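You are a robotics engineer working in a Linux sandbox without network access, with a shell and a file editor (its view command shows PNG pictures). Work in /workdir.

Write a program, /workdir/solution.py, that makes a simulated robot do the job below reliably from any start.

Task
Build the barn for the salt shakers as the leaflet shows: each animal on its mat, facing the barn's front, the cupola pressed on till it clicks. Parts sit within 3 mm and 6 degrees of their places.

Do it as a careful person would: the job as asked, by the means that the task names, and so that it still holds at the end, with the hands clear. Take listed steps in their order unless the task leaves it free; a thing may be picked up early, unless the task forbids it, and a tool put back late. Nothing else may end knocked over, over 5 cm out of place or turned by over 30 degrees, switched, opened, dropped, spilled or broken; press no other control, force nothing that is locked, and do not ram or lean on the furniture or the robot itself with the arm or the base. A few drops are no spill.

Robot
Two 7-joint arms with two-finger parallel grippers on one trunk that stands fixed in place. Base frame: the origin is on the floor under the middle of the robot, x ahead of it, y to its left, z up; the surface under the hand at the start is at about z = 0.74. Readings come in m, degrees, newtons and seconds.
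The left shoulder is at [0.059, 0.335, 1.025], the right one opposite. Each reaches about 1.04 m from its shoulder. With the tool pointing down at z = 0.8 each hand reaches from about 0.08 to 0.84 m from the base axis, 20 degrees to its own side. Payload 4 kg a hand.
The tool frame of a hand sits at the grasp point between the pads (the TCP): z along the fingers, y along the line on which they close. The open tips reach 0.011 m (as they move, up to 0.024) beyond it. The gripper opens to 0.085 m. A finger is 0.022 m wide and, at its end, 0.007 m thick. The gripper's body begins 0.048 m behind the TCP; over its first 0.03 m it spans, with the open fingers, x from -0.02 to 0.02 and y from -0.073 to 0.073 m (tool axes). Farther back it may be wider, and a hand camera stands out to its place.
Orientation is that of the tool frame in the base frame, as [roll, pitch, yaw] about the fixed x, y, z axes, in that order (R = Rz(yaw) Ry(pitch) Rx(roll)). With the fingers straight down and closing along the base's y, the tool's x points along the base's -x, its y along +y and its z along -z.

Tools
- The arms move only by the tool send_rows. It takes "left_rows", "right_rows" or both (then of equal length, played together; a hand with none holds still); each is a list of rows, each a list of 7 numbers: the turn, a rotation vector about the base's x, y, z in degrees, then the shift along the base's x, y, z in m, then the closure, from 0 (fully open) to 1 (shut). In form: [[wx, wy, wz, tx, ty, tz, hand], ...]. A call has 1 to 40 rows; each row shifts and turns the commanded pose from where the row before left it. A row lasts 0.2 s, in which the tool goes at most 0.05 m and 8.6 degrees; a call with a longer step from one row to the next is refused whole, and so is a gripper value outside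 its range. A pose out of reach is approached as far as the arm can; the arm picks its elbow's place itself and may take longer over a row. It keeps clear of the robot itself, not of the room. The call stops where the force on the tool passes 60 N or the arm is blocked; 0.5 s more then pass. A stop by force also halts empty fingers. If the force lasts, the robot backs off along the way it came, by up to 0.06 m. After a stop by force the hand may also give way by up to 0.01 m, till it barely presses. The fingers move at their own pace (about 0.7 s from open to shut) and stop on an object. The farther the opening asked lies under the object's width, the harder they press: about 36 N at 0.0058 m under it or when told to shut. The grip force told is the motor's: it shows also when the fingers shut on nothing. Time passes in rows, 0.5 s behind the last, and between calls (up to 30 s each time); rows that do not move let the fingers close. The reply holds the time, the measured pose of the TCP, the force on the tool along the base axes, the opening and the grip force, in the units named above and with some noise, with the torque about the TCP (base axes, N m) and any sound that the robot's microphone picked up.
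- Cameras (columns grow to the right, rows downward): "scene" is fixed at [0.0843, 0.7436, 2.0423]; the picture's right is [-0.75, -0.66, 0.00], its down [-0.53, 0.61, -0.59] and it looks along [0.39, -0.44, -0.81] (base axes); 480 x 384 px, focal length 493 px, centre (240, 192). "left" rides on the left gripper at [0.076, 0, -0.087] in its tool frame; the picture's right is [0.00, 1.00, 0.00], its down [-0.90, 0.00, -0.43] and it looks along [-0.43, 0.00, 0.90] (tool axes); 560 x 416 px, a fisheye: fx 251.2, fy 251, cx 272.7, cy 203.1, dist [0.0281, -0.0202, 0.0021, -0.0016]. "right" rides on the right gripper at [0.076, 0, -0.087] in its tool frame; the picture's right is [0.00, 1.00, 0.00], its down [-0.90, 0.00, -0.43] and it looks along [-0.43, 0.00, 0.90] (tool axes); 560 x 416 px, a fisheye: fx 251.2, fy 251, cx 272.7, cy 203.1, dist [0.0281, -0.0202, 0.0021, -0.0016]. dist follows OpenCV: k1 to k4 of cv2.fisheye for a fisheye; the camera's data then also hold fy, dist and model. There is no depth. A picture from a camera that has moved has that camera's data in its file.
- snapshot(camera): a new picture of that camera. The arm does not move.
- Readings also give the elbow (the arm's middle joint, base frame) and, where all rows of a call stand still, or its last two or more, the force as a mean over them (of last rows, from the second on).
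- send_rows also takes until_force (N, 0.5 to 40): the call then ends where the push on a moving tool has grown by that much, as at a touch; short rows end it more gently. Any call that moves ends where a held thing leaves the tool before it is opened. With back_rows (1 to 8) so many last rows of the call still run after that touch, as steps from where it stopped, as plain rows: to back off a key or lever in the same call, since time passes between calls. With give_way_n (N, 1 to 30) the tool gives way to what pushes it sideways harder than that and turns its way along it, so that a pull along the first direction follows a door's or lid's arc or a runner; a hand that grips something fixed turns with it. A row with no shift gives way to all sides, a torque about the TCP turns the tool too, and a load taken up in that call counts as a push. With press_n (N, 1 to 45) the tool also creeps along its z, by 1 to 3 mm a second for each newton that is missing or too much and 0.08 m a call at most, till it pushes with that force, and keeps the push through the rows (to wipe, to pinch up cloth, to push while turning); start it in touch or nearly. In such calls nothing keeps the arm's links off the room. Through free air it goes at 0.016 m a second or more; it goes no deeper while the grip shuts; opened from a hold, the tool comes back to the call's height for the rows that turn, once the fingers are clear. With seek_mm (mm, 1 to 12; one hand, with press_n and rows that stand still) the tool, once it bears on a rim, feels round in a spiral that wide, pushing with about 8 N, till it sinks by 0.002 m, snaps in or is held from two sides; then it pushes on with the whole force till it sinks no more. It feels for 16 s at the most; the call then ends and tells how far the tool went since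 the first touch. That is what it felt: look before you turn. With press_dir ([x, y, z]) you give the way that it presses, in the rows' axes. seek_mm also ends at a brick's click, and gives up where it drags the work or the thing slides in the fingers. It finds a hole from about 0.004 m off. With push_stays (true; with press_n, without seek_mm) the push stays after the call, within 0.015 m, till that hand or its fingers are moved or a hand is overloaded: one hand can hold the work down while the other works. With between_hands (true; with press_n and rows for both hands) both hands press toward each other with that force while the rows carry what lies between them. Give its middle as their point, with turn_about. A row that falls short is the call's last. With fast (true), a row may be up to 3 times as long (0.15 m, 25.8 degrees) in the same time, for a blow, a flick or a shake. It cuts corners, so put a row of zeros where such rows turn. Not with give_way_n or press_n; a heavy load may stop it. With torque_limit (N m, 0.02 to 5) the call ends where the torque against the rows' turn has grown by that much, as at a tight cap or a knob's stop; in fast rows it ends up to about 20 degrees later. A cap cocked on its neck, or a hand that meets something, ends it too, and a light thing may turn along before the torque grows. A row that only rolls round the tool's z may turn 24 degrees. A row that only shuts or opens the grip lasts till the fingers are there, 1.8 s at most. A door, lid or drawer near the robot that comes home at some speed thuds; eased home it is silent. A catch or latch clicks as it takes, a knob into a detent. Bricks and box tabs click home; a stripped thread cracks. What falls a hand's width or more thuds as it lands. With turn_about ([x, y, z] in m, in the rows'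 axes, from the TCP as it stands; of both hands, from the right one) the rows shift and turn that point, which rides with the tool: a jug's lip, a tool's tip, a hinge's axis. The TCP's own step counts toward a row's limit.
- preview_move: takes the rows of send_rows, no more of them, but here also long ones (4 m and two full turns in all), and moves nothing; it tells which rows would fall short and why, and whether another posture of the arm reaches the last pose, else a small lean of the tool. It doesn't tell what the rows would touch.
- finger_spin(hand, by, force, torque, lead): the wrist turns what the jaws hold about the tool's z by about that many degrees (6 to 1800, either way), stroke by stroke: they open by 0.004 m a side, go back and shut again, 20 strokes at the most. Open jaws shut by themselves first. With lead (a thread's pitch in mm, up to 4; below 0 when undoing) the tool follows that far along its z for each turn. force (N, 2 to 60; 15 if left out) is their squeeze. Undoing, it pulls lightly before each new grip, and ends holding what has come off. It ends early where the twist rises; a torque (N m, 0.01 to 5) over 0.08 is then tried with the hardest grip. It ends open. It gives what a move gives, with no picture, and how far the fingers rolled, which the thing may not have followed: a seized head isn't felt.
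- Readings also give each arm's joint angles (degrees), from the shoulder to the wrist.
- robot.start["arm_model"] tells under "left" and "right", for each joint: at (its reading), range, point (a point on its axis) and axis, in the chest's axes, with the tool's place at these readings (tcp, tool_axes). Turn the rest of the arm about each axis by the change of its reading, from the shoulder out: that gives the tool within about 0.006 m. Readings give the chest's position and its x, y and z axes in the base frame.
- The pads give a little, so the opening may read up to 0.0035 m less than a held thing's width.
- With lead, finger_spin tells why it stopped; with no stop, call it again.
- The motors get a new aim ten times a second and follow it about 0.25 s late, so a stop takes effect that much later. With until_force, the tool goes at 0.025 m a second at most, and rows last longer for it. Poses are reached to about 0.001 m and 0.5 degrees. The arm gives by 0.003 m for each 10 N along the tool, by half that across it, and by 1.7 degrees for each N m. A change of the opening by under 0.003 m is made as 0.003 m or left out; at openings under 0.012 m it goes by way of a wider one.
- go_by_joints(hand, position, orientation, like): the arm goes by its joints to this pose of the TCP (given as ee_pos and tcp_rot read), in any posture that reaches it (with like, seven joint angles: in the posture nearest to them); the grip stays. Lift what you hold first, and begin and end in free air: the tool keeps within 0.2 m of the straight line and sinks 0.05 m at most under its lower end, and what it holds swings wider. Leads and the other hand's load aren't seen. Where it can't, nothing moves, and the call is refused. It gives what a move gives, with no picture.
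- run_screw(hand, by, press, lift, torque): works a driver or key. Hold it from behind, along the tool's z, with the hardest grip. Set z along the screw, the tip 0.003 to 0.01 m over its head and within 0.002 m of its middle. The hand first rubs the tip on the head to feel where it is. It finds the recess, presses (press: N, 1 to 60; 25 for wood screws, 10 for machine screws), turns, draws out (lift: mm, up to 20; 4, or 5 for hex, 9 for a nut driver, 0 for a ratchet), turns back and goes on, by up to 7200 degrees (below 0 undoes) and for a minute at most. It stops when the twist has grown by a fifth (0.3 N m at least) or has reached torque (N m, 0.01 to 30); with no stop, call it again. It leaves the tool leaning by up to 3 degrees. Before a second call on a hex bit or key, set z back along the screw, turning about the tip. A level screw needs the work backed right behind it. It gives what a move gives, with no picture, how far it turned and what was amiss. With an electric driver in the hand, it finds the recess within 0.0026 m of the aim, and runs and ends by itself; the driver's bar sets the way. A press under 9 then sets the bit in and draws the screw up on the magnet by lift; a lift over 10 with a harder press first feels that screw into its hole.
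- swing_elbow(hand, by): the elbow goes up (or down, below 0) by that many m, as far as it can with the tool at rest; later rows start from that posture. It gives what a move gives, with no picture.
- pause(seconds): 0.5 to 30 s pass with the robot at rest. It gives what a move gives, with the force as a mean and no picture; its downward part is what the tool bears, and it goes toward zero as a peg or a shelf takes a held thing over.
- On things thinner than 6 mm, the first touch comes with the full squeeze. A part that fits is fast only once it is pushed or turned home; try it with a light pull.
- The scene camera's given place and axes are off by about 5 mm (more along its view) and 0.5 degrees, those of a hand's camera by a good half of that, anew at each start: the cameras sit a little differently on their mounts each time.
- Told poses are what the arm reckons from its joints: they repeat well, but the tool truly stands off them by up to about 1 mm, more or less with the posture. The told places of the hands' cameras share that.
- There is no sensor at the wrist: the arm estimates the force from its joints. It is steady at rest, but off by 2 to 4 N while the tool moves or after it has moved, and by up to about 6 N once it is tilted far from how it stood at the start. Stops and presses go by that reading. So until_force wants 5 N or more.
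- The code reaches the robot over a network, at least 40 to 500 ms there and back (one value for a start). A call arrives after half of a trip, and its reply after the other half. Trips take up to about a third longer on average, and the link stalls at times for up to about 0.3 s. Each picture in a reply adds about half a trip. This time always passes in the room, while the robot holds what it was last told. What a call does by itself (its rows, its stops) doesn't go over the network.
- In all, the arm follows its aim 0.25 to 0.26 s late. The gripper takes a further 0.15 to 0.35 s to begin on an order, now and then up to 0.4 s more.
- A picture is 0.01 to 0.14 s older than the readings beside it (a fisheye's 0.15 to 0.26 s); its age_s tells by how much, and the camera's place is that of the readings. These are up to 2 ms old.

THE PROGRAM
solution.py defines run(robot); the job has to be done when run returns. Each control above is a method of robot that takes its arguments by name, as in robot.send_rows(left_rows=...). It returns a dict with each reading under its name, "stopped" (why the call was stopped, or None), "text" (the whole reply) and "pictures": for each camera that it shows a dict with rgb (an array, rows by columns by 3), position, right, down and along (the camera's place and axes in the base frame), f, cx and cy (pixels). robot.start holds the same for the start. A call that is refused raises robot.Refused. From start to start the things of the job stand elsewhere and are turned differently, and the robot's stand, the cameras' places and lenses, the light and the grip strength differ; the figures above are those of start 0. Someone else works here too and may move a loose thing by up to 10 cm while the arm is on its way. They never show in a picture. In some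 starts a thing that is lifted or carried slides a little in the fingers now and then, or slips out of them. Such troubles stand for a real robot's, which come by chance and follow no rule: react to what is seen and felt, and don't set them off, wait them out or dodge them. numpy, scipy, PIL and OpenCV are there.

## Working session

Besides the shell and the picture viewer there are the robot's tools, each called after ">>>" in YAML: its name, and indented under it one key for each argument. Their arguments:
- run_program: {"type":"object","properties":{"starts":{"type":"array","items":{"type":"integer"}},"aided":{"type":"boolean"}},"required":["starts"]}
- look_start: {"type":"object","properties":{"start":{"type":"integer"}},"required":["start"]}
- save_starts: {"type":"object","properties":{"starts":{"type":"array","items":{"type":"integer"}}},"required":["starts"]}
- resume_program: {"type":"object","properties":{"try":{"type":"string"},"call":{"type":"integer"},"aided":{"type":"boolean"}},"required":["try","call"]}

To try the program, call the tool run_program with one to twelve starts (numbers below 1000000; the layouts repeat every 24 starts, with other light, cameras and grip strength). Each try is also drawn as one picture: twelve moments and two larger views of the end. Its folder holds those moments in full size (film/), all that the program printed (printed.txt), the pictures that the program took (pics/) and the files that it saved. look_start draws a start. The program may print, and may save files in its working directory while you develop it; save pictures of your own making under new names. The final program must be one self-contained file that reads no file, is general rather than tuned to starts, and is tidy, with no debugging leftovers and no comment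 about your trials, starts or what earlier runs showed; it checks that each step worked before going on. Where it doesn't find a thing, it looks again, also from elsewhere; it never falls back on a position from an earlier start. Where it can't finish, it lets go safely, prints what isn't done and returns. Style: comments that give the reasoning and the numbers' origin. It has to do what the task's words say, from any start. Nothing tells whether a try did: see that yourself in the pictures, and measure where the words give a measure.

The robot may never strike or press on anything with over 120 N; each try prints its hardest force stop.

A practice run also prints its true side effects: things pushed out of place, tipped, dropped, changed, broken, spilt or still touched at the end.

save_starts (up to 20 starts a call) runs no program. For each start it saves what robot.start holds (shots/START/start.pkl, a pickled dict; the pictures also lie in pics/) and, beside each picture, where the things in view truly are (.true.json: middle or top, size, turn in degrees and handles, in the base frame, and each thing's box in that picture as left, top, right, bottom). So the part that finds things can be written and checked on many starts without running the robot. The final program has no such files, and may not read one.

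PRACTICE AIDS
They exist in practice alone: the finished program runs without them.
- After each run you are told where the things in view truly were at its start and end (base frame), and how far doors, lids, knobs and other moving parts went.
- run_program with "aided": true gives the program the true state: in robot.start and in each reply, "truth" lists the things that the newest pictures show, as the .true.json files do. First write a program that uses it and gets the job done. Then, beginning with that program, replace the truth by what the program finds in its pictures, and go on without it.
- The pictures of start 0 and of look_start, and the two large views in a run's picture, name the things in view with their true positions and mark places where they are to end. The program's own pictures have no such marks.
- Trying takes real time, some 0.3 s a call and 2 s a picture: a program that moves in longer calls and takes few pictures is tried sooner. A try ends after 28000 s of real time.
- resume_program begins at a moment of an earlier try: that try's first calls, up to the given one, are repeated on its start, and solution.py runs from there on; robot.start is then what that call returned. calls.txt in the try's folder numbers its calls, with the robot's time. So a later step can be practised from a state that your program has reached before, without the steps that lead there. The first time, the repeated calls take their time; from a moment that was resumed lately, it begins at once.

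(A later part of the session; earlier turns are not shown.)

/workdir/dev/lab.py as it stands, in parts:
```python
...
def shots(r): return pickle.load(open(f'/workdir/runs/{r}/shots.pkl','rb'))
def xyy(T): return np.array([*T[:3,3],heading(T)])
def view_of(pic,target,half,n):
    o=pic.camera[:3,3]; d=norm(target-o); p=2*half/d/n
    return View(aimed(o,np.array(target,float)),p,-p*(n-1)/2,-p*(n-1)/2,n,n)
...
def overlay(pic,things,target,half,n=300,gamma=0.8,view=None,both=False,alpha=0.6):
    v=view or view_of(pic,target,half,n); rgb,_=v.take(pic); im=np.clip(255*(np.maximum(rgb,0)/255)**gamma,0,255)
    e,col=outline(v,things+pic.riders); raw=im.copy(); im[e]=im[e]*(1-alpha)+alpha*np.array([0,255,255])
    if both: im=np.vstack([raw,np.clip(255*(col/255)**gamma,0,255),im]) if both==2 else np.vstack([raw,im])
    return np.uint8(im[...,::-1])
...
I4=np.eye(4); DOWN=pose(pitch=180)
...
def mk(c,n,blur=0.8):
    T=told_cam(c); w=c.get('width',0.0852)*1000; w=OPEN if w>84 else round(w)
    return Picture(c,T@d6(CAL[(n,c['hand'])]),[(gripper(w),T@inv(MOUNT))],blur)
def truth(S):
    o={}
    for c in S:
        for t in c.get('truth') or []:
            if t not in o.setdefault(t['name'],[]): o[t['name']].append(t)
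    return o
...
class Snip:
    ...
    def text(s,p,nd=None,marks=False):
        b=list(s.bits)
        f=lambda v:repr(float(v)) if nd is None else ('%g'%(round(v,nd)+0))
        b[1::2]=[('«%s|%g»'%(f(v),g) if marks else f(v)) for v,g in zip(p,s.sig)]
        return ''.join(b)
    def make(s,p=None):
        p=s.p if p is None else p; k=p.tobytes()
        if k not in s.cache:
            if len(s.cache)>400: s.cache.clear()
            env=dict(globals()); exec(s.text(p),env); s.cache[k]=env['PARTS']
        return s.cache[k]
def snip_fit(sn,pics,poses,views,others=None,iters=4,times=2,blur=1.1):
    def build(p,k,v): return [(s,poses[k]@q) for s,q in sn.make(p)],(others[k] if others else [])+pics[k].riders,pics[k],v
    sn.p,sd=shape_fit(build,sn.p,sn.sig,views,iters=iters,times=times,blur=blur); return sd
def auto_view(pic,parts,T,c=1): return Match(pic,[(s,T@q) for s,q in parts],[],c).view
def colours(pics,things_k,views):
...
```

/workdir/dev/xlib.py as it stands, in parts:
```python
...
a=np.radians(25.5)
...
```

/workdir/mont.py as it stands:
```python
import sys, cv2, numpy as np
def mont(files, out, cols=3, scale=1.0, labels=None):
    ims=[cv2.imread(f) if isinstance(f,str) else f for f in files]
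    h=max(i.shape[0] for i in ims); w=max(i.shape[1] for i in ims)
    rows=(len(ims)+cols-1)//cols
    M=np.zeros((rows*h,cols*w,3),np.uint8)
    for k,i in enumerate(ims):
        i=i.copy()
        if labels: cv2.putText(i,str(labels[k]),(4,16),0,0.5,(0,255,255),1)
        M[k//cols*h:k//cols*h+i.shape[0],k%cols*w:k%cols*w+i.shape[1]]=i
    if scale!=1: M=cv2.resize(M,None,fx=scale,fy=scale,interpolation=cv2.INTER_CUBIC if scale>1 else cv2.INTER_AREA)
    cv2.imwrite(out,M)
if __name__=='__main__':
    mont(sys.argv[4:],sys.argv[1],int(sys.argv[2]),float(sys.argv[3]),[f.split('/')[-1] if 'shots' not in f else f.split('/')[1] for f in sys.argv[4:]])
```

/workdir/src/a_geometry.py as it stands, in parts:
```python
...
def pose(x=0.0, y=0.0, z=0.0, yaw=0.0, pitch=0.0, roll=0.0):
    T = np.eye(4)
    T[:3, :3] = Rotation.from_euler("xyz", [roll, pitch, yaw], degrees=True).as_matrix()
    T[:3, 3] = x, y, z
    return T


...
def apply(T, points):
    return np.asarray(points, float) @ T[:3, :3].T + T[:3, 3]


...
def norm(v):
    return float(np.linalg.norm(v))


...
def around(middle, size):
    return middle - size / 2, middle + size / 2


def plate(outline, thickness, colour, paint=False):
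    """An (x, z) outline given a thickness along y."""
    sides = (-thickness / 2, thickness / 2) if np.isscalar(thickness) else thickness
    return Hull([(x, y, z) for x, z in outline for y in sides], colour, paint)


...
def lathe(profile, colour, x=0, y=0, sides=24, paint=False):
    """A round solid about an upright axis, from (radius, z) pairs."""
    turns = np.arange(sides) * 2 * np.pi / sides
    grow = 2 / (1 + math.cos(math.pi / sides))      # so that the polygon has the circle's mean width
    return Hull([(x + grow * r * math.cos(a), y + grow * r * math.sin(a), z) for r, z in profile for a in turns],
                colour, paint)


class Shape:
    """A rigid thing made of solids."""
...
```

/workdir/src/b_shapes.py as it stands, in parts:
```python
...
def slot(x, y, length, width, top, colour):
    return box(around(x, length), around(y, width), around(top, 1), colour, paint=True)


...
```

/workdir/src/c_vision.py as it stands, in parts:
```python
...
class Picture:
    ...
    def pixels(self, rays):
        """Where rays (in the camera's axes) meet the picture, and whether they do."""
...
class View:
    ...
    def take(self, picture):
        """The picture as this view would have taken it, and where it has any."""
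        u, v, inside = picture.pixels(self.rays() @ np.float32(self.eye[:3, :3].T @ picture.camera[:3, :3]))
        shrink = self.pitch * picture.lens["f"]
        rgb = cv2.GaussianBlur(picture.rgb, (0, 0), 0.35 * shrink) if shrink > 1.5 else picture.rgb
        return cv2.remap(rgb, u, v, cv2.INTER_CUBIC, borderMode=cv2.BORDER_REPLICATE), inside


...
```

View /workdir/v/a.png

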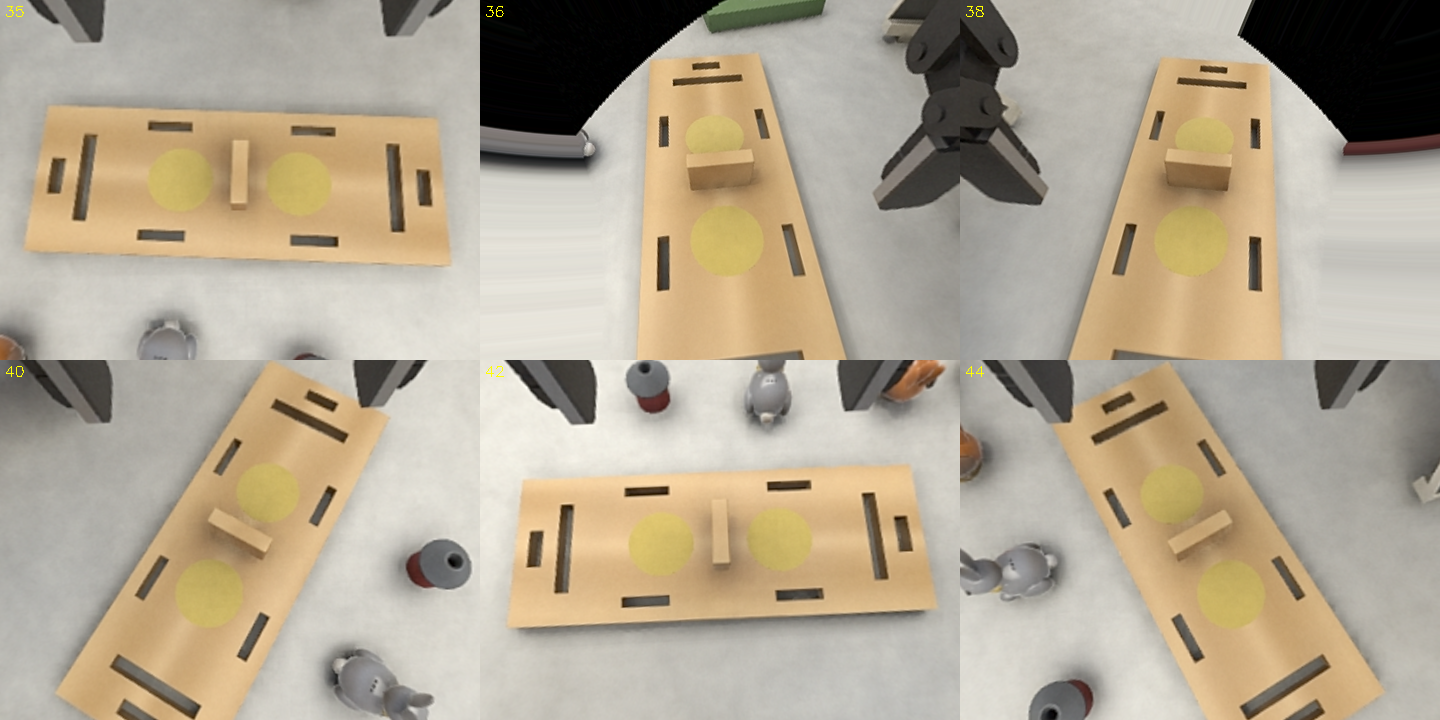

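View /workdir/v/b.png

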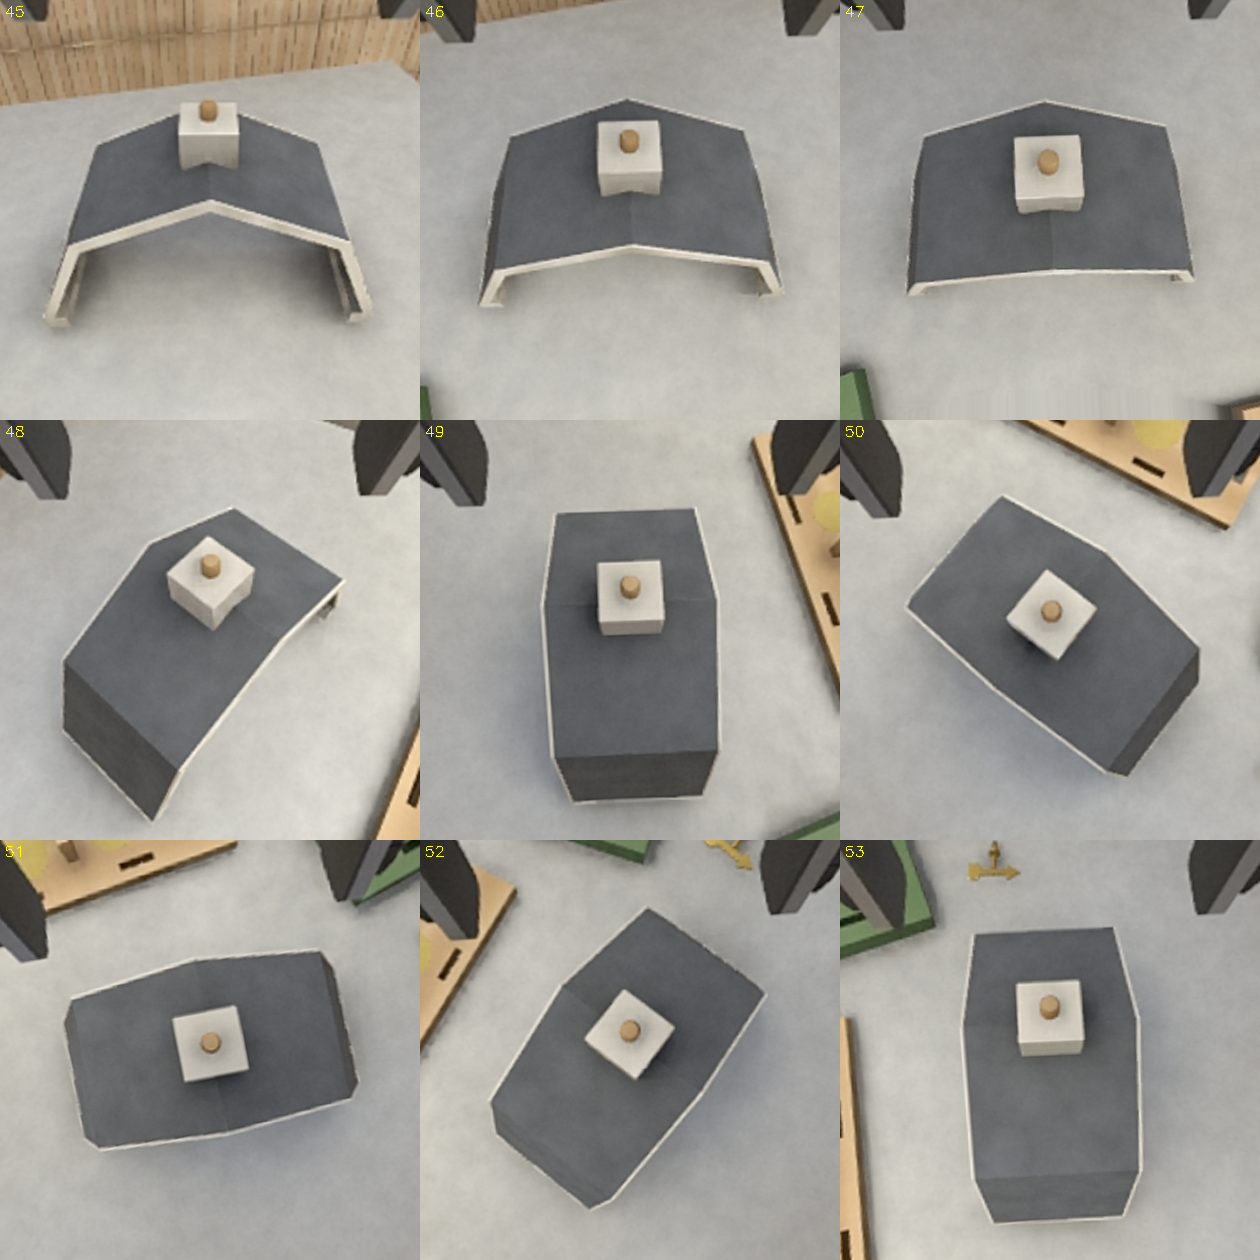

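```bash
cd /workdir && cat dev/cam.py | head -30; ls runs/007_start15 runs/007_start15/pics | head -70; cat v/rack.log
```

```text
import numpy as np, cv2, pickle
def project(c,P):
    P=np.asarray(P,float)
    R=np.array([c['right'],c['down'],c['along']])
    X=(P-np.array(c['position']))@R.T
    if 'dist' not in c:
        return np.stack([c['f']*X[...,0]/X[...,2]+c['cx'],c['f']*X[...,1]/X[...,2]+c['cy']],-1)
    r=np.hypot(X[...,0],X[...,1])+1e-12
    t=np.arctan2(r,X[...,2]); k=c['dist']; t2=t*t
    td=t*(1+t2*(k[0]+t2*(k[1]+t2*(k[2]+t2*k[3]))))
    return np.stack([c['f']*td*X[...,0]/r+c['cx'],c['fy']*td*X[...,1]/r+c['cy']],-1)
def ray(c,uv):
    uv=np.asarray(uv,float)
    x=(uv[...,0]-c['cx'])/c['f']; y=(uv[...,1]-c['cy'])/c['fy']; td=np.hypot(x,y)+1e-12; t=td.copy(); k=c['dist']
    for _ in range(8):
        t2=t*t; t=td/(1+t2*(k[0]+t2*(k[1]+t2*(k[2]+t2*k[3]))))
    d=np.stack([np.sin(t)*x/td,np.sin(t)*y/td,np.cos(t)],-1)
    return d@np.array([c['right'],c['down'],c['along']])
def plane(c,O,ex,ey,w,h,res,interp=cv2.INTER_CUBIC):
    "picture of the plane: O centre, ex to the right, ey down"
    u=(np.arange(int(round(w/res)))+.5)*res-w/2; v=(np.arange(int(round(h/res)))+.5)*res-h/2
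    P=np.array(O)+u[None,:,None]*np.array(ex)+v[:,None,None]*np.array(ey)
    m=project(c,P).astype(np.float32)
    return cv2.remap(np.ascontiguousarray(c['rgb'][...,::-1]),m[...,0],m[...,1],interp)
from scipy.spatial.transform import Rotation as Rot
def corrected(c,d):
    "d: 3 shift (m) + 3 turn (rad) in the camera's axes"
    R=np.array([c['right'],c['down'],c['along']]).T
    U,_,V=np.linalg.svd(R); R=U@V
    o=dict(c); o['position']=np.array(c['position'])+R@d[:3]; R=R@Rot.from_rotvec(d[3:6]).as_matrix()
runs/007_start15:
calls.txt
film
film.png
pics
printed.txt
solution.py

runs/007_start15/pics:
000_left.json
000_left.png
000_right.json
000_right.png
000_scene.json
000_scene.png
006_right.json
006_right.png
009_right.json
009_right.png
011_right.json
011_right.png
013_right.json
013_right.png
015_right.json
015_right.png
021_left.json
021_left.png
027_right.json
027_right.png
028_left.json
028_left.png
030_right.json
030_right.png
034_left.json
034_left.png
044_left.json
044_left.png
050_right.json
050_right.png
051_left.json
051_left.png
053_right.json
053_right.png
057_left.json
057_left.png
067_left.json
067_left.png
073_right.json
073_right.png
074_left.json
074_left.png
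078_left.json
078_left.png
088_left.json
088_left.png
094_right.json
094_right.png
095_left.json
095_left.png
097_right.json
097_right.png
101_left.json
101_left.png
111_left.json
111_left.png
117_right.json
117_right.png
118_left.json
118_left.png
128_left.json
0 score 0.770 max step 4.00
1 score 0.783 max step 4.00
0 score 0.788 max step 1.50
```

```bash
cd /workdir && ls runs/007_start15/pics | grep png | tail -12; sed -n 30,60p dev/cam.py; python mont.py v/a.png 3 0.9 $(ls runs/007_start15/pics/*.png | tail -6)
```

```text
078_left.png
088_left.png
094_right.png
095_left.png
097_right.png
101_left.png
111_left.png
117_right.png
118_left.png
128_left.png
134_right.png
135_left.png
    o=dict(c); o['position']=np.array(c['position'])+R@d[:3]; R=R@Rot.from_rotvec(d[3:6]).as_matrix()
    o['right'],o['down'],o['along']=R.T; return o
def Rz(a): return Rot.from_euler('z',a,degrees=True).as_matrix()
def hit(c,uv,z):
    d=ray(c,uv); p=np.array(c['position']); return p+d*((z-p[2])/d[...,2])[...,None]
def gridded(c,O,ex,ey,w,h,res,step=0.01,gain=1.0):
    "ey is the picture's up; ticks in mm about O"
    im=plane(c,O,ex,-np.array(ey),w,h,res); im=np.clip(255*(im/255.*gain)**0.8,0,255).astype(np.uint8); H,W=im.shape[:2]
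    for i in range(-int(w/2/step),int(w/2/step)+1):
        u=int(round(W/2+i*step/res-.5))
        for j in range(-int(h/2/step),int(h/2/step)+1):
            v=int(round(H/2-j*step/res-.5)); cv2.drawMarker(im,(u,v),(255,255,0),cv2.MARKER_CROSS,5 if (i and j) else 11,1)
        if i%2==0: cv2.putText(im,str(int(round(i*step*1e3))),(u-10,12),0,0.4,(255,255,0),1)
    for j in range(-int(h/2/step),int(h/2/step)+1):
        cv2.putText(im,str(int(round(j*step*1e3))),(0,int(H/2-j*step/res)+4),0,0.4,(255,255,0),1)
    return im
import glob, json
def load(run,hand=None):
    out=[]
    for f in sorted(glob.glob(f'{run}/pics/*.png')):
        c=json.load(open(f[:-4]+'.json')); c['hand']=f[:-4].split('_')[-1]; c['file']=f
        if c['hand']=='scene' or (hand and c['hand']!=hand): continue
        c['rgb']=cv2.imread(f)[...,::-1]; c['position']=np.array(c['position']); out.append(c)
    return out
```

View /workdir/v/a.png

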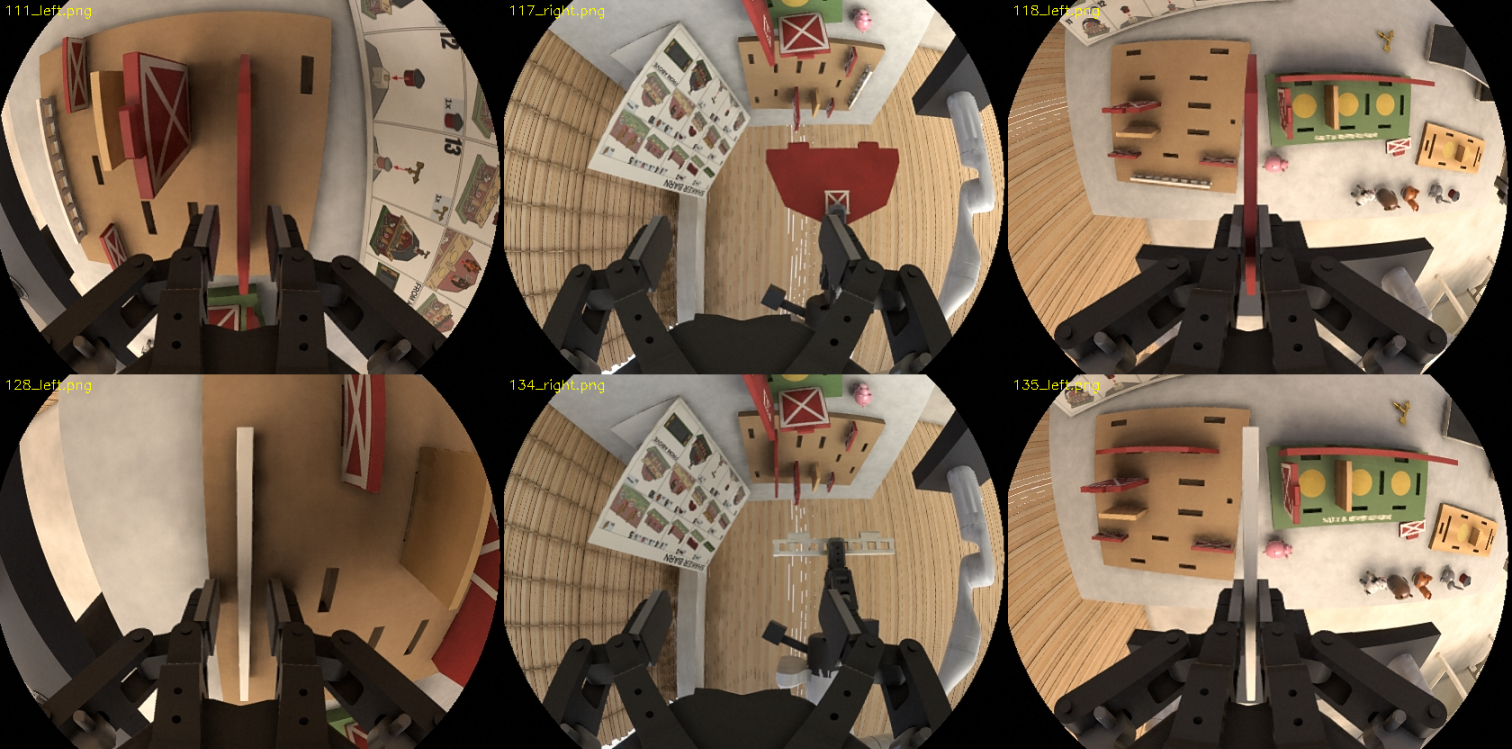

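```bash
cd /workdir && cat > t2.py <<'EOF'
exec(open('dev/lab.py').read())
sys.path.insert(0,'dev'); import cam
L=shots('005_start15')
R=pose(707,-353,740,77)
def planar(p,T,w,h,res=0.25,step=10):
    "picture of the x-z plane of T"
    u=(np.arange(int(w/res))+.5)*res-w/2; v=h-(np.arange(int(h/res))+.5)*res
    P=np.dstack(np.broadcast_arrays(u[None],0*u[None],v[:,None])); U,V,ins=p.pixels(apply(inv(p.camera)@T,P))
    im=np.uint8(np.clip(255*(np.maximum(cv2.remap(p.rgb,U,V,cv2.INTER_CUBIC),0)/255)**.8,0,255))[...,::-1].copy()
    for x in range(-int(w/2/step)*step,int(w/2)+1,step):
        for z in range(0,h,step): cv2.drawMarker(im,(int((x+w/2)/res),int((h-z)/res)),(255,255,0),cv2.MARKER_CROSS,5 if x%50 or z%50 else 13,1)
    return im
p=mk(L[45],15); print(apply(inv(R),p.camera[:3,3]))
y=np.sign(apply(inv(R),p.camera[:3,3])[1])*47
cv2.imwrite('v/a.png',planar(p,R@pose(0,y,-10),260,170,0.2))
EOF
python t2.py; cat v/rack.log
```

```text
[  2.72 203.27 279.38]
0 score 0.770 max step 4.00
1 score 0.783 max step 4.00
0 score 0.788 max step 1.50
```

View /workdir/v/a.png

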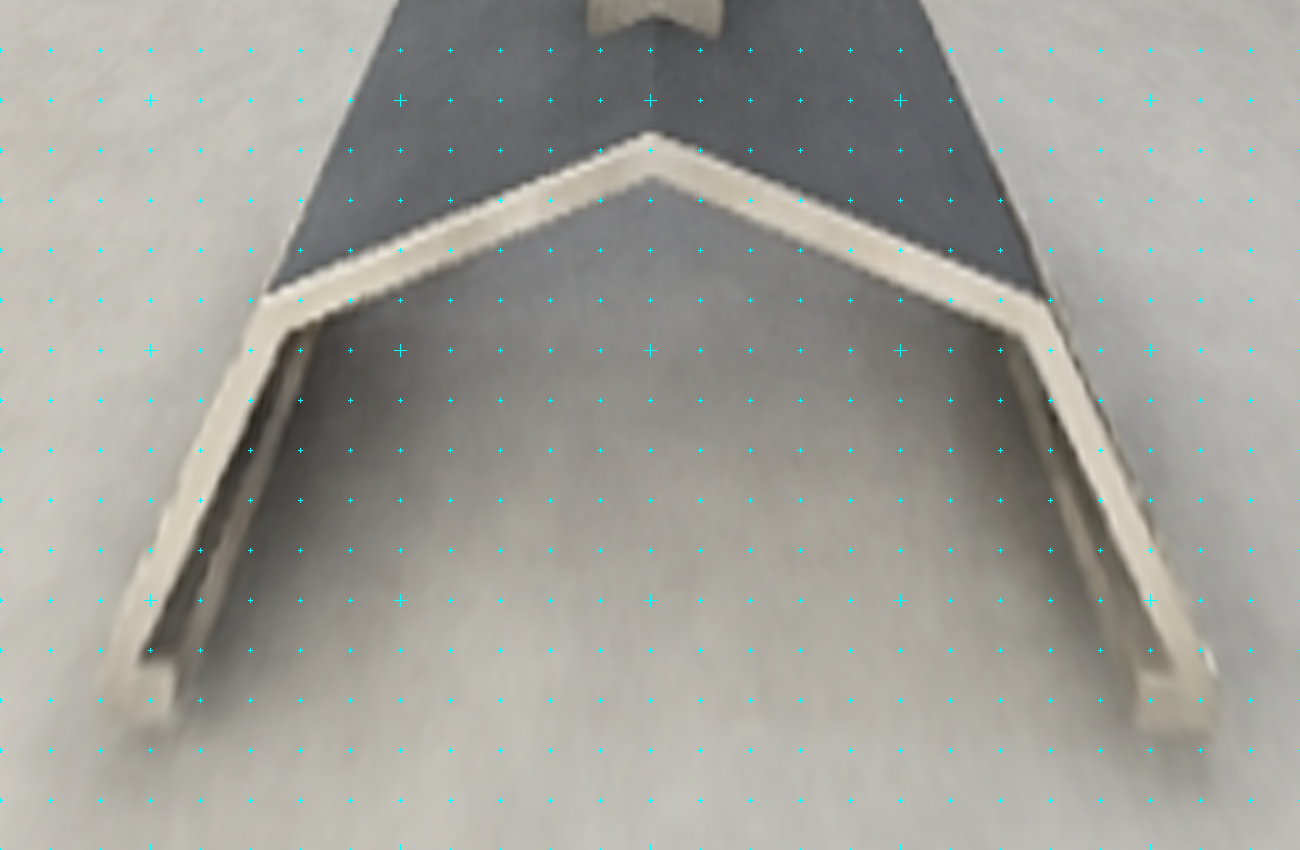

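```bash
cd /workdir && cat > dev/s_roof.txt <<'EOF'
def panels(eave, knee, ridge, thick, y, colour):
    lower, upper = [eave, knee, (knee[0] - 0.66 * thick, knee[1] - thick * 0.8), (eave[0] - 1.08 * thick, eave[1])], [knee, (0, ridge), (0, ridge - 1.08 * thick), (knee[0] - 0.66 * thick, knee[1] - thick * 0.8)]
    return [plate([(s * x, z) for x, z in outline], y, colour) for outline in (lower, upper) for s in (-1, 1)]
half,strip=«47»,«2|1»
ROOF = Shape(*panels((«110»,10),(«77»,«88»),«121»,5,2*half-2*strip,SLATE),
   *(s for y in ((-half,-half+strip),(half-strip,half)) for s in panels((«111»,10),(«78»,«88.5»),«122»,«7|1»,y,TRIM)),
   *(box(around(x,«16»),«94»,(0,«12»),TRIM) for x in np.array([-1,1])*«105.7»),
   *(box(around(x,8),60,(-10,0),WOOD) for x in (-105.7,105.7)),
   box(«30»,«30»,(110,«139»),TRIM), lathe([(r:=«4.5|1»,130),(r,«147»),(«3|1»,«149|1»)],WOOD))
PARTS=[(ROOF,I4)]
EOF
cat > dev/s_loft.txt <<'EOF'
HOLE=(70,55,40)
LOFT = Shape(box(«276»,«102»,(-«10»,0),WOOD),
  *(slot(s*«125|1»,0,«9|1»,«25|1»,0,HOLE) for s in (-1,1)),*(slot(s*«105.7|1»,0,«9|1»,«61|1»,0,HOLE) for s in (-1,1)),
  *(slot(s*«50|1»,t*«38|1»,«31|1»,«7|1»,0,HOLE) for s in (-1,1) for t in (-1,1)),
  *(mat(s*«40»,0,0,(190,165,70)) for s in (-1,1)), box(«8|1»,«38»,(0,«30»),WOOD))
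PARTS=[(LOFT,I4)]
EOF
cat >> dev/lab.py <<'EOF'
def model_fit(name,pics,T0,rounds=2,freedom=(30,30,1,.5,.5,30),iters=2,times=1,others=None,joint=False,show=None):
    sn=Snip(open(f'/workdir/dev/s_{name}.txt').read())
    for r in range(rounds):
        if joint: poses=[fit(sn.make(),T0,pics,others or [],freedom=freedom).pose]*len(pics)
        else: poses=[fit(sn.make(),T0,[p],others or [],freedom=freedom).pose for p in pics]
        views=[auto_view(p,sn.make(),T) for p,T in zip(pics,poses)]
        sd=snip_fit(sn,pics,poses,views,others=[others]*len(pics) if others else None,iters=iters,times=times)
    print(sn.text(sn.p,1)); print(sd); print(np.mean([xyy(T) for T in poses],0),np.std([xyy(T) for T in poses],0))
    open(f'/workdir/dev/s_{name}.out','w').write(sn.text(sn.p,2,True))
    th=[[(s,T@q) for s,q in sn.make()]+(others or []) for T in poses]
    c=colours(pics,th,views)
    for k,v in c.items(): print(tuple(map(int,k)),v.round())
    return sn,poses,th
EOF
cat > t2.py <<'EOF'
exec(open('dev/lab.py').read())
L=shots('005_start15')
pics=[mk(L[i],15) for i in range(45,54)]
sn,poses,th=model_fit('roof',pics,pose(707,-353,750,77))
mont([overlay(p,t,np.array([707,-353,820.]),140,420) for p,t in zip(pics,th)][:6],'v/b.png',3)
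pics=[mk(L[i],15) for i in range(35,45)]
sn,poses,th=model_fit('loft',pics,pose(490,-392,750,87),freedom=(30,30,3,.5,.5,30))
mont([overlay(p,t,np.array([490,-392,750.]),140,420) for p,t in zip(pics,th)][:6],'v/a.png',3)
EOF
time python t2.py; cat v/rack.log
```

```text
0 score 0.549 max step 2.00
1 score 0.579 max step 2.78
0 score 0.798 max step 2.10
1 score 0.824 max step 1.60
def panels(eave, knee, ridge, thick, y, colour):
    lower, upper = [eave, knee, (knee[0] - 0.66 * thick, knee[1] - thick * 0.8), (eave[0] - 1.08 * thick, eave[1])], [knee, (0, ridge), (0, ridge - 1.08 * thick), (knee[0] - 0.66 * thick, knee[1] - thick * 0.8)]
    return [plate([(s * x, z) for x, z in outline], y, colour) for outline in (lower, upper) for s in (-1, 1)]
half,strip=47.6,2.1
ROOF = Shape(*panels((111.3,10),(76.9,88.4),121.9,5,2*half-2*strip,SLATE),
   *(s for y in ((-half,-half+strip),(half-strip,half)) for s in panels((111.5,10),(77.5,88.6),122.2,7,y,TRIM)),
   *(box(around(x,15.5),94.4,(0,12.8),TRIM) for x in np.array([-1,1])*103.2),
   *(box(around(x,8),60,(-10,0),WOOD) for x in (-105.7,105.7)),
   box(30.8,30.8,(110,139.2),TRIM), lathe([(r:=4.8,130),(r,146.5),(3.4,149)],WOOD))
PARTS=[(ROOF,I4)]

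[0.11 0.13 0.09 0.1  0.16 0.2  0.54 0.27 0.21 0.17 0.71 0.61 0.9  0.24 0.41 0.1  0.11 0.12 0.12 0.53 0.42 0.52]
[ 706.35 -352.19  755.27   77.47] [0.63 1.4  0.78 0.14]
(75, 78, 88) [78. 79. 81.]
(170, 170, 170) [165. 163. 156.]
(205, 155, 95) [168. 134.  90.]
(215, 210, 195) [196. 189. 174.]
(36, 36, 36) [44. 41. 38.]
0 score 0.805 max step 4.00
1 score 0.819 max step 2.57
0 score 0.824 max step 1.11
1 score 0.825 max step 0.99
HOLE=(70,55,40)
LOFT = Shape(box(276.5,102.1,(-10.4,0),WOOD),
  *(slot(s*124.8,0,9.2,25.1,0,HOLE) for s in (-1,1)),*(slot(s*105.3,0,9.2,60.9,0,HOLE) for s in (-1,1)),
  *(slot(s*50.1,t*38.1,31.1,6.9,0,HOLE) for s in (-1,1) for t in (-1,1)),
  *(mat(s*40.2,0,0,(190,165,70)) for s in (-1,1)), box(9.8,39.9,(0,27.8),WOOD))
PARTS=[(LOFT,I4)]

[0.08 0.05 0.22 0.07 0.11 0.16 0.04 0.07 0.17 0.09 0.04 0.14 0.07 0.07 0.19 0.45 0.2 ]
[ 490.11 -391.83  751.22   86.75] [0.34 0.33 0.25 0.13]
(70, 55, 40) [71. 56. 39.]
(170, 170, 170) [171. 168. 159.]
(190, 165, 70) [189. 163.  81.]
(205, 155, 95) [199. 160. 109.]
(36, 36, 36) [46. 44. 41.]
0 score 0.770 max step 4.00
1 score 0.783 max step 4.00
0 score 0.788 max step 1.50
1 score 0.790 max step 1.81
WALL_HIGH = 89.1
BACK_WALL = Shape(box(256.5, 8, (0, WALL_HIGH), RED),
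                  *(s for x in (-STALL, 0, STALL) for s in framed(x, 35.8, 43.6, 77.2, 3.5, 8, crossed=False)))
END_WALL = Shape(box(72.3, 8, (0, WALL_HIGH), RED), box(24.1, 8, (WALL_HIGH, 97.1), RED),
                 *framed(0, 69.5, 1.1, 87.9, 5.2, 8, crossed=True))
DIVIDER = Shape(box(71.7, 8, (0, 49.7), WOOD))
GATE = Shape(box(67.6, 6, (0, 28), RED), *framed(0, 65.4, 0.8, 26.7, 3.5, 6, crossed=True))
GABLE = Shape(plate(mirrored([(94.7, 0), (95, 19.2), (69, 78.7), (0, 108.5)]), 6, RED),
              *framed(0, 32, 57.7, 89.2, 3.7, 6, crossed=True))
RAIL = Shape(box(170, 6, (0, 5.1), TRIM), box(170, 6, (16.2, 22.1), TRIM),
             *(box(around(x, 5.9), 4.7, (0, 20), TRIM) for x in np.linspace(-1, 1, 9)*80.9))
RACK = Shape(box(269.9, (-144.8, 145), (-16, 0), BOARD), slot(118.2,-0.1,7.7,7.6,0,(30,25,18)))
a,b,c=55.1,55,98.1
PARTS=[(RACK,I4),(BACK_WALL,pose(0,125)),(GABLE,pose(0,75)),(RAIL,pose(0,-125))]+[(END_WALL,pose(x,25)) for x in (-a,a)]+[(DIVIDER,pose(x,-25.2)) for x in (-b,b)]+[(GATE,pose(x,-75)) for x in (-c,0,c)]

[0.06 0.15 0.1  0.1  0.08 0.08 0.18 0.44 0.25 0.08 0.11 0.07 0.06 0.28 0.11 0.2  0.1  0.17 0.1  0.08 0.1  0.54 0.25 0.56 0.24 0.23 0.25 0.14 0.16 0.12 0.12 0.19 0.28 0.08 0.47 0.34 0.44 0.08 0.05
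 2.   0.31 0.3  0.43 0.44 0.04 0.19 0.09 0.05 0.03 0.07 0.04]
[537.36 282.58 755.34 -96.17]
(np.int64(30), np.int64(25), np.int64(18)) [41. 25.  9.]
(np.int64(36), np.int64(36), np.int64(36)) [44. 40. 39.]
(np.int64(140), np.int64(42), np.int64(38)) [149.  56.  50.]
(np.int64(150), np.int64(112), np.int64(75)) [144. 118.  91.]
(np.int64(170), np.int64(170), np.int64(170)) [170. 170. 170.]
(np.int64(205), np.int64(155), np.int64(95)) [205. 160. 105.]
(np.int64(215), np.int64(210), np.int64(195)) [239. 220. 211.]

real	2m2.787s
user	1m58.545s
sys	0m4.249s
real	0m32.419s
user	0m32.113s
sys	0m0.284s
```

```bash
cd /workdir && python - <<'EOF'
s=open('dev/s_roof.out').read()
import re
print(s)
EOF
sed -e 's/«88.4[0-9]*|/«93.4|/; s/«88.[56][0-9]*|/«93.6|/; s/«121.[89][0-9]*|/«126.9|/; s/«122.[12][0-9]*|/«127.2|/; s/«139.[12][0-9]*|/«144.2|/; s/«146.[45][0-9]*|/«151.5|/; s/«14[89].[0-9]*|1/«154|1/; s/«149|1/«154|1/' dev/s_roof.out > dev/s_roof.txt
sed -i 's/(«111.\([0-9]*\)|2»,10)/(«111.\1|2»,«14»)/g; s/(0,«12.[0-9]*|2»)/(«3|3»,«16|3»)/' dev/s_roof.txt; cat dev/s_roof.txt
cat > t2.py <<'EOF'
exec(open('dev/lab.py').read())
L=shots('005_start15')
pics=[mk(L[i],15) for i in range(45,54)]
sn,poses,th=model_fit('roof',pics,pose(707,-353,750,77),freedom=(30,30,0,0,0,30),iters=3)
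mont([overlay(p,t,np.array([707,-353,820.]),140,420) for p,t in zip(pics,th)][:6],'v/b.png',3)
print(truth(L)['barn roof'])
EOF
time python t2.py
```

```text
def panels(eave, knee, ridge, thick, y, colour):
    lower, upper = [eave, knee, (knee[0] - 0.66 * thick, knee[1] - thick * 0.8), (eave[0] - 1.08 * thick, eave[1])], [knee, (0, ridge), (0, ridge - 1.08 * thick), (knee[0] - 0.66 * thick, knee[1] - thick * 0.8)]
    return [plate([(s * x, z) for x, z in outline], y, colour) for outline in (lower, upper) for s in (-1, 1)]
half,strip=«47.57|2»,«2.12|1»
ROOF = Shape(*panels((«111.31|2»,10),(«76.95|2»,«88.39|2»),«121.9|2»,5,2*half-2*strip,SLATE),
   *(s for y in ((-half,-half+strip),(half-strip,half)) for s in panels((«111.47|2»,10),(«77.52|2»,«88.55|2»),«122.16|2»,«7|1»,y,TRIM)),
   *(box(around(x,«15.51|2»),«94.36|2»,(0,«12.78|2»),TRIM) for x in np.array([-1,1])*«103.15|2»),
   *(box(around(x,8),60,(-10,0),WOOD) for x in (-105.7,105.7)),
   box(«30.8|2»,«30.83|2»,(110,«139.2|2»),TRIM), lathe([(r:=«4.85|1»,130),(r,«146.48|2»),(«3.44|1»,«148.99|1»)],WOOD))
PARTS=[(ROOF,I4)]

def panels(eave, knee, ridge, thick, y, colour):
    lower, upper = [eave, knee, (knee[0] - 0.66 * thick, knee[1] - thick * 0.8), (eave[0] - 1.08 * thick, eave[1])], [knee, (0, ridge), (0, ridge - 1.08 * thick), (knee[0] - 0.66 * thick, knee[1] - thick * 0.8)]
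    return [plate([(s * x, z) for x, z in outline], y, colour) for outline in (lower, upper) for s in (-1, 1)]
half,strip=«47.57|2»,«2.12|1»
ROOF = Shape(*panels((«111.31|2»,«14»),(«76.95|2»,«88.39|2»),«126.9|2»,5,2*half-2*strip,SLATE),
   *(s for y in ((-half,-half+strip),(half-strip,half)) for s in panels((«111.47|2»,«14»),(«77.52|2»,«93.6|2»),«127.2|2»,«7|1»,y,TRIM)),
   *(box(around(x,«15.51|2»),«94.36|2»,(«3|3»,«16|3»),TRIM) for x in np.array([-1,1])*«103.15|2»),
   *(box(around(x,8),60,(-10,0),WOOD) for x in (-105.7,105.7)),
   box(«30.8|2»,«30.83|2»,(110,«144.2|2»),TRIM), lathe([(r:=«4.85|1»,130),(r,«151.5|2»),(«3.44|1»,«154|1»)],WOOD))
PARTS=[(ROOF,I4)]
0 score 0.742 max step 2.58
1 score 0.773 max step 2.81
2 score 0.788 max step 2.70
0 score 0.806 max step 2.87
1 score 0.813 max step 1.17
2 score 0.815 max step 1.15
def panels(eave, knee, ridge, thick, y, colour):
    lower, upper = [eave, knee, (knee[0] - 0.66 * thick, knee[1] - thick * 0.8), (eave[0] - 1.08 * thick, eave[1])], [knee, (0, ridge), (0, ridge - 1.08 * thick), (knee[0] - 0.66 * thick, knee[1] - thick * 0.8)]
    return [plate([(s * x, z) for x, z in outline], y, colour) for outline in (lower, upper) for s in (-1, 1)]
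half,strip=47.8,2.1
ROOF = Shape(*panels((111.5,14.9),(77.5,92),127.2,5,2*half-2*strip,SLATE),
   *(s for y in ((-half,-half+strip),(half-strip,half)) for s in panels((112.4,14.5),(77.2,94.1),126.8,6.9,y,TRIM)),
   *(box(around(x,15.5),94.4,(0.6,17),TRIM) for x in np.array([-1,1])*103.1),
   *(box(around(x,8),60,(-10,0),WOOD) for x in (-105.7,105.7)),
   box(31.1,31.1,(110,144),TRIM), lathe([(r:=4.9,130),(r,151.1),(3.4,153.5)],WOOD))
PARTS=[(ROOF,I4)]

[0.12 0.13 0.12 0.2  0.11 0.18 0.18 0.66 1.02 0.28 0.22 0.18 0.7  0.39 1.16 1.41 0.27 0.33 0.11 0.11 0.12 0.12 0.44 0.43 0.52]
[ 706.03 -352.13  750.     77.47] [1.67 1.13 0.   0.11]
(75, 78, 88) [78. 79. 81.]
(170, 170, 170) [165. 163. 156.]
(205, 155, 95) [168. 134.  91.]
(215, 210, 195) [196. 189. 174.]
(36, 36, 36) [43. 41. 37.]
[{'name': 'barn roof', 'centre': [0.707, -0.353, 0.819], 'size': [0.228, 0.094, 0.159], 'yaw': 77.0, 'tilt': 0, 'foot_top_z': [0.74, 0.899]}]
real	0m18.324s
user	0m18.124s
sys	0m0.132s
```

View /workdir/v/b.png

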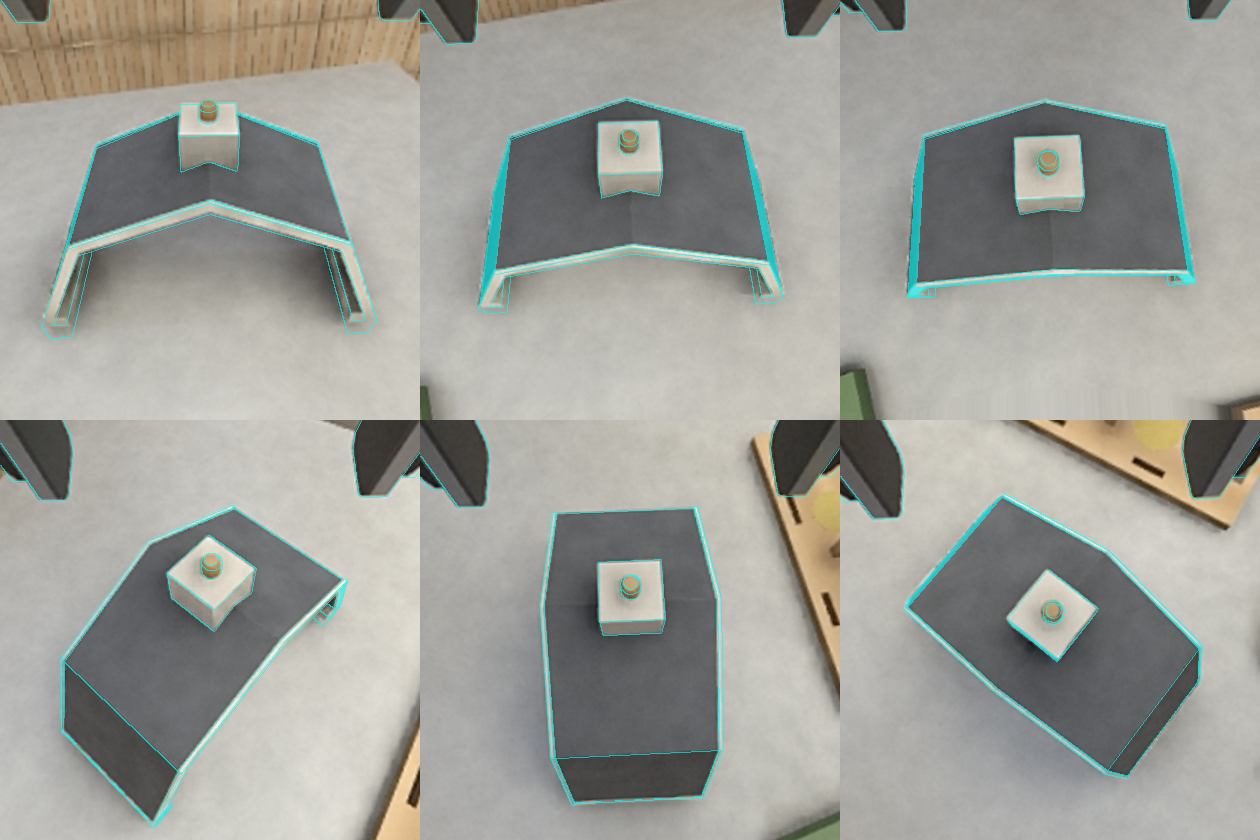

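```bash
cd /workdir && cat > dev/s_roof.txt <<'EOF'
def panels(eave, knee, ridge, thick, y, colour):
    lower, upper = [eave, knee, (knee[0] - 0.66 * thick, knee[1] - thick * 0.8), (eave[0] - 1.08 * thick, eave[1])], [knee, (0, ridge), (0, ridge - 1.08 * thick), (knee[0] - 0.66 * thick, knee[1] - thick * 0.8)]
    return [plate([(s * x, z) for x, z in outline], y, colour) for outline in (lower, upper) for s in (-1, 1)]
half,strip=«48.5»,«2|1»
ROOF = Shape(*panels((«113»,10),(«79»,«88»),«122.5»,5,2*half-2*strip,SLATE),
   *(s for y in ((-half,-half+strip),(half-strip,half)) for s in panels((«114»,10),(«79»,«89»),«122.5»,«7|1»,y,TRIM)),
   *(box(around(x,«16»),«94»,(0,«12»),TRIM) for x in np.array([-1,1])*«105.7»),
   *(box(around(x,8),60,(-10,0),WOOD) for x in (-105.7,105.7)),
   box(b:=«32»,b,(110,«139»),TRIM), lathe([(r:=«5|1»,130),(r,«147»),(«3.5|1»,149)],WOOD))
PARTS=[(ROOF,I4)]
EOF
cat > t2.py <<'EOF'
exec(open('dev/lab.py').read())
L=shots('005_start15')
pics=[mk(L[i],15) for i in range(45,54)]
sn,poses,th=model_fit('roof',pics,pose(707,-353,750,77),freedom=(30,30,0,0,0,30),iters=3,joint=True)
for p in pics: f=fit(sn.make(),poses[0],[p]); print(xyy(f.pose),round(f.score,2))
EOF
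time python t2.py
```

```text
0 score 0.741 max step 1.84
1 score 0.757 max step 1.44
2 score 0.761 max step 0.64
0 score 0.765 max step 0.81
1 score 0.768 max step 0.79
2 score 0.769 max step 1.08
def panels(eave, knee, ridge, thick, y, colour):
    lower, upper = [eave, knee, (knee[0] - 0.66 * thick, knee[1] - thick * 0.8), (eave[0] - 1.08 * thick, eave[1])], [knee, (0, ridge), (0, ridge - 1.08 * thick), (knee[0] - 0.66 * thick, knee[1] - thick * 0.8)]
    return [plate([(s * x, z) for x, z in outline], y, colour) for outline in (lower, upper) for s in (-1, 1)]
half,strip=48.6,2.1
ROOF = Shape(*panels((113.9,10),(78.7,88.7),123.7,5,2*half-2*strip,SLATE),
   *(s for y in ((-half,-half+strip),(half-strip,half)) for s in panels((114.3,10),(78.7,89.6),123,7.7,y,TRIM)),
   *(box(around(x,15.8),94.5,(0,13.1),TRIM) for x in np.array([-1,1])*105.7),
   *(box(around(x,8),60,(-10,0),WOOD) for x in (-105.7,105.7)),
   box(b:=31.8,b,(110,140),TRIM), lathe([(r:=5.1,130),(r,147),(4,149)],WOOD))
PARTS=[(ROOF,I4)]

[0.14 0.15 0.1  0.12 0.17 0.18 0.6  0.34 0.27 0.23 0.87 0.62 1.36 0.27 0.37 0.09 0.16 0.14 0.5  0.46]
[ 706.96 -352.64  750.     77.5 ] [0. 0. 0. 0.]
(75, 78, 88) [78. 79. 81.]
(170, 170, 170) [166. 163. 157.]
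(205, 155, 95) [164. 130.  89.]
(215, 210, 195) [195. 188. 174.]
(36, 36, 36) [45. 42. 39.]
[ 706.94 -352.01  750.     77.37] 0.38
[ 707.99 -352.94  750.     77.55] 0.76
[ 707.79 -352.29  750.     77.41] 0.88
[ 705.99 -352.55  750.     77.68] 0.91
[ 706.55 -353.2   750.     77.56] 0.93
[ 707.08 -351.37  750.     77.33] 0.92
[ 707.05 -352.58  750.     77.62] 0.94
[ 707.   -352.98  750.     77.51] 0.93
[ 706.91 -352.89  750.     77.33] 0.94
real	0m16.710s
user	0m16.352s
sys	0m0.084s
```

```bash
cd /workdir && cat > t2.py <<'EOF'
exec(open('dev/lab.py').read())
S=shots('006_start15'); B=pose(560.17,-44.79,759.68,-84.07); M=B@pose(0,4.5)
def show(k,half,zc,out,n=350):
    ims=[];lab=[]
    for i in range(k+2,k+10):
        p=mk(S[i],15); v=view_of(p,apply(M,(0,0,zc)),half,n); rgb,_=v.take(p); ims.append(np.uint8(np.clip(255*(np.maximum(rgb,0)/255)**0.8,0,255))[...,::-1])
        d=apply(inv(M),p.camera[:3,3])-(0,0,zc); lab.append('%d az%d el%d'%(i,np.degrees(np.arctan2(d[1],d[0])),np.degrees(np.arcsin(d[2]/norm(d)))))
    mont(ims,out,4,1,lab)
show(0,42,30,'v/a.png'); show(50,36,20,'v/b.png'); show(10,42,33,'v/c.png'); show(20,42,30,'v/d.png'); show(30,45,35,'v/e.png'); show(40,30,18,'v/f.png')
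EOF
time python t2.py
```

```text
real	0m0.875s
user	0m0.827s
sys	0m0.086s
```

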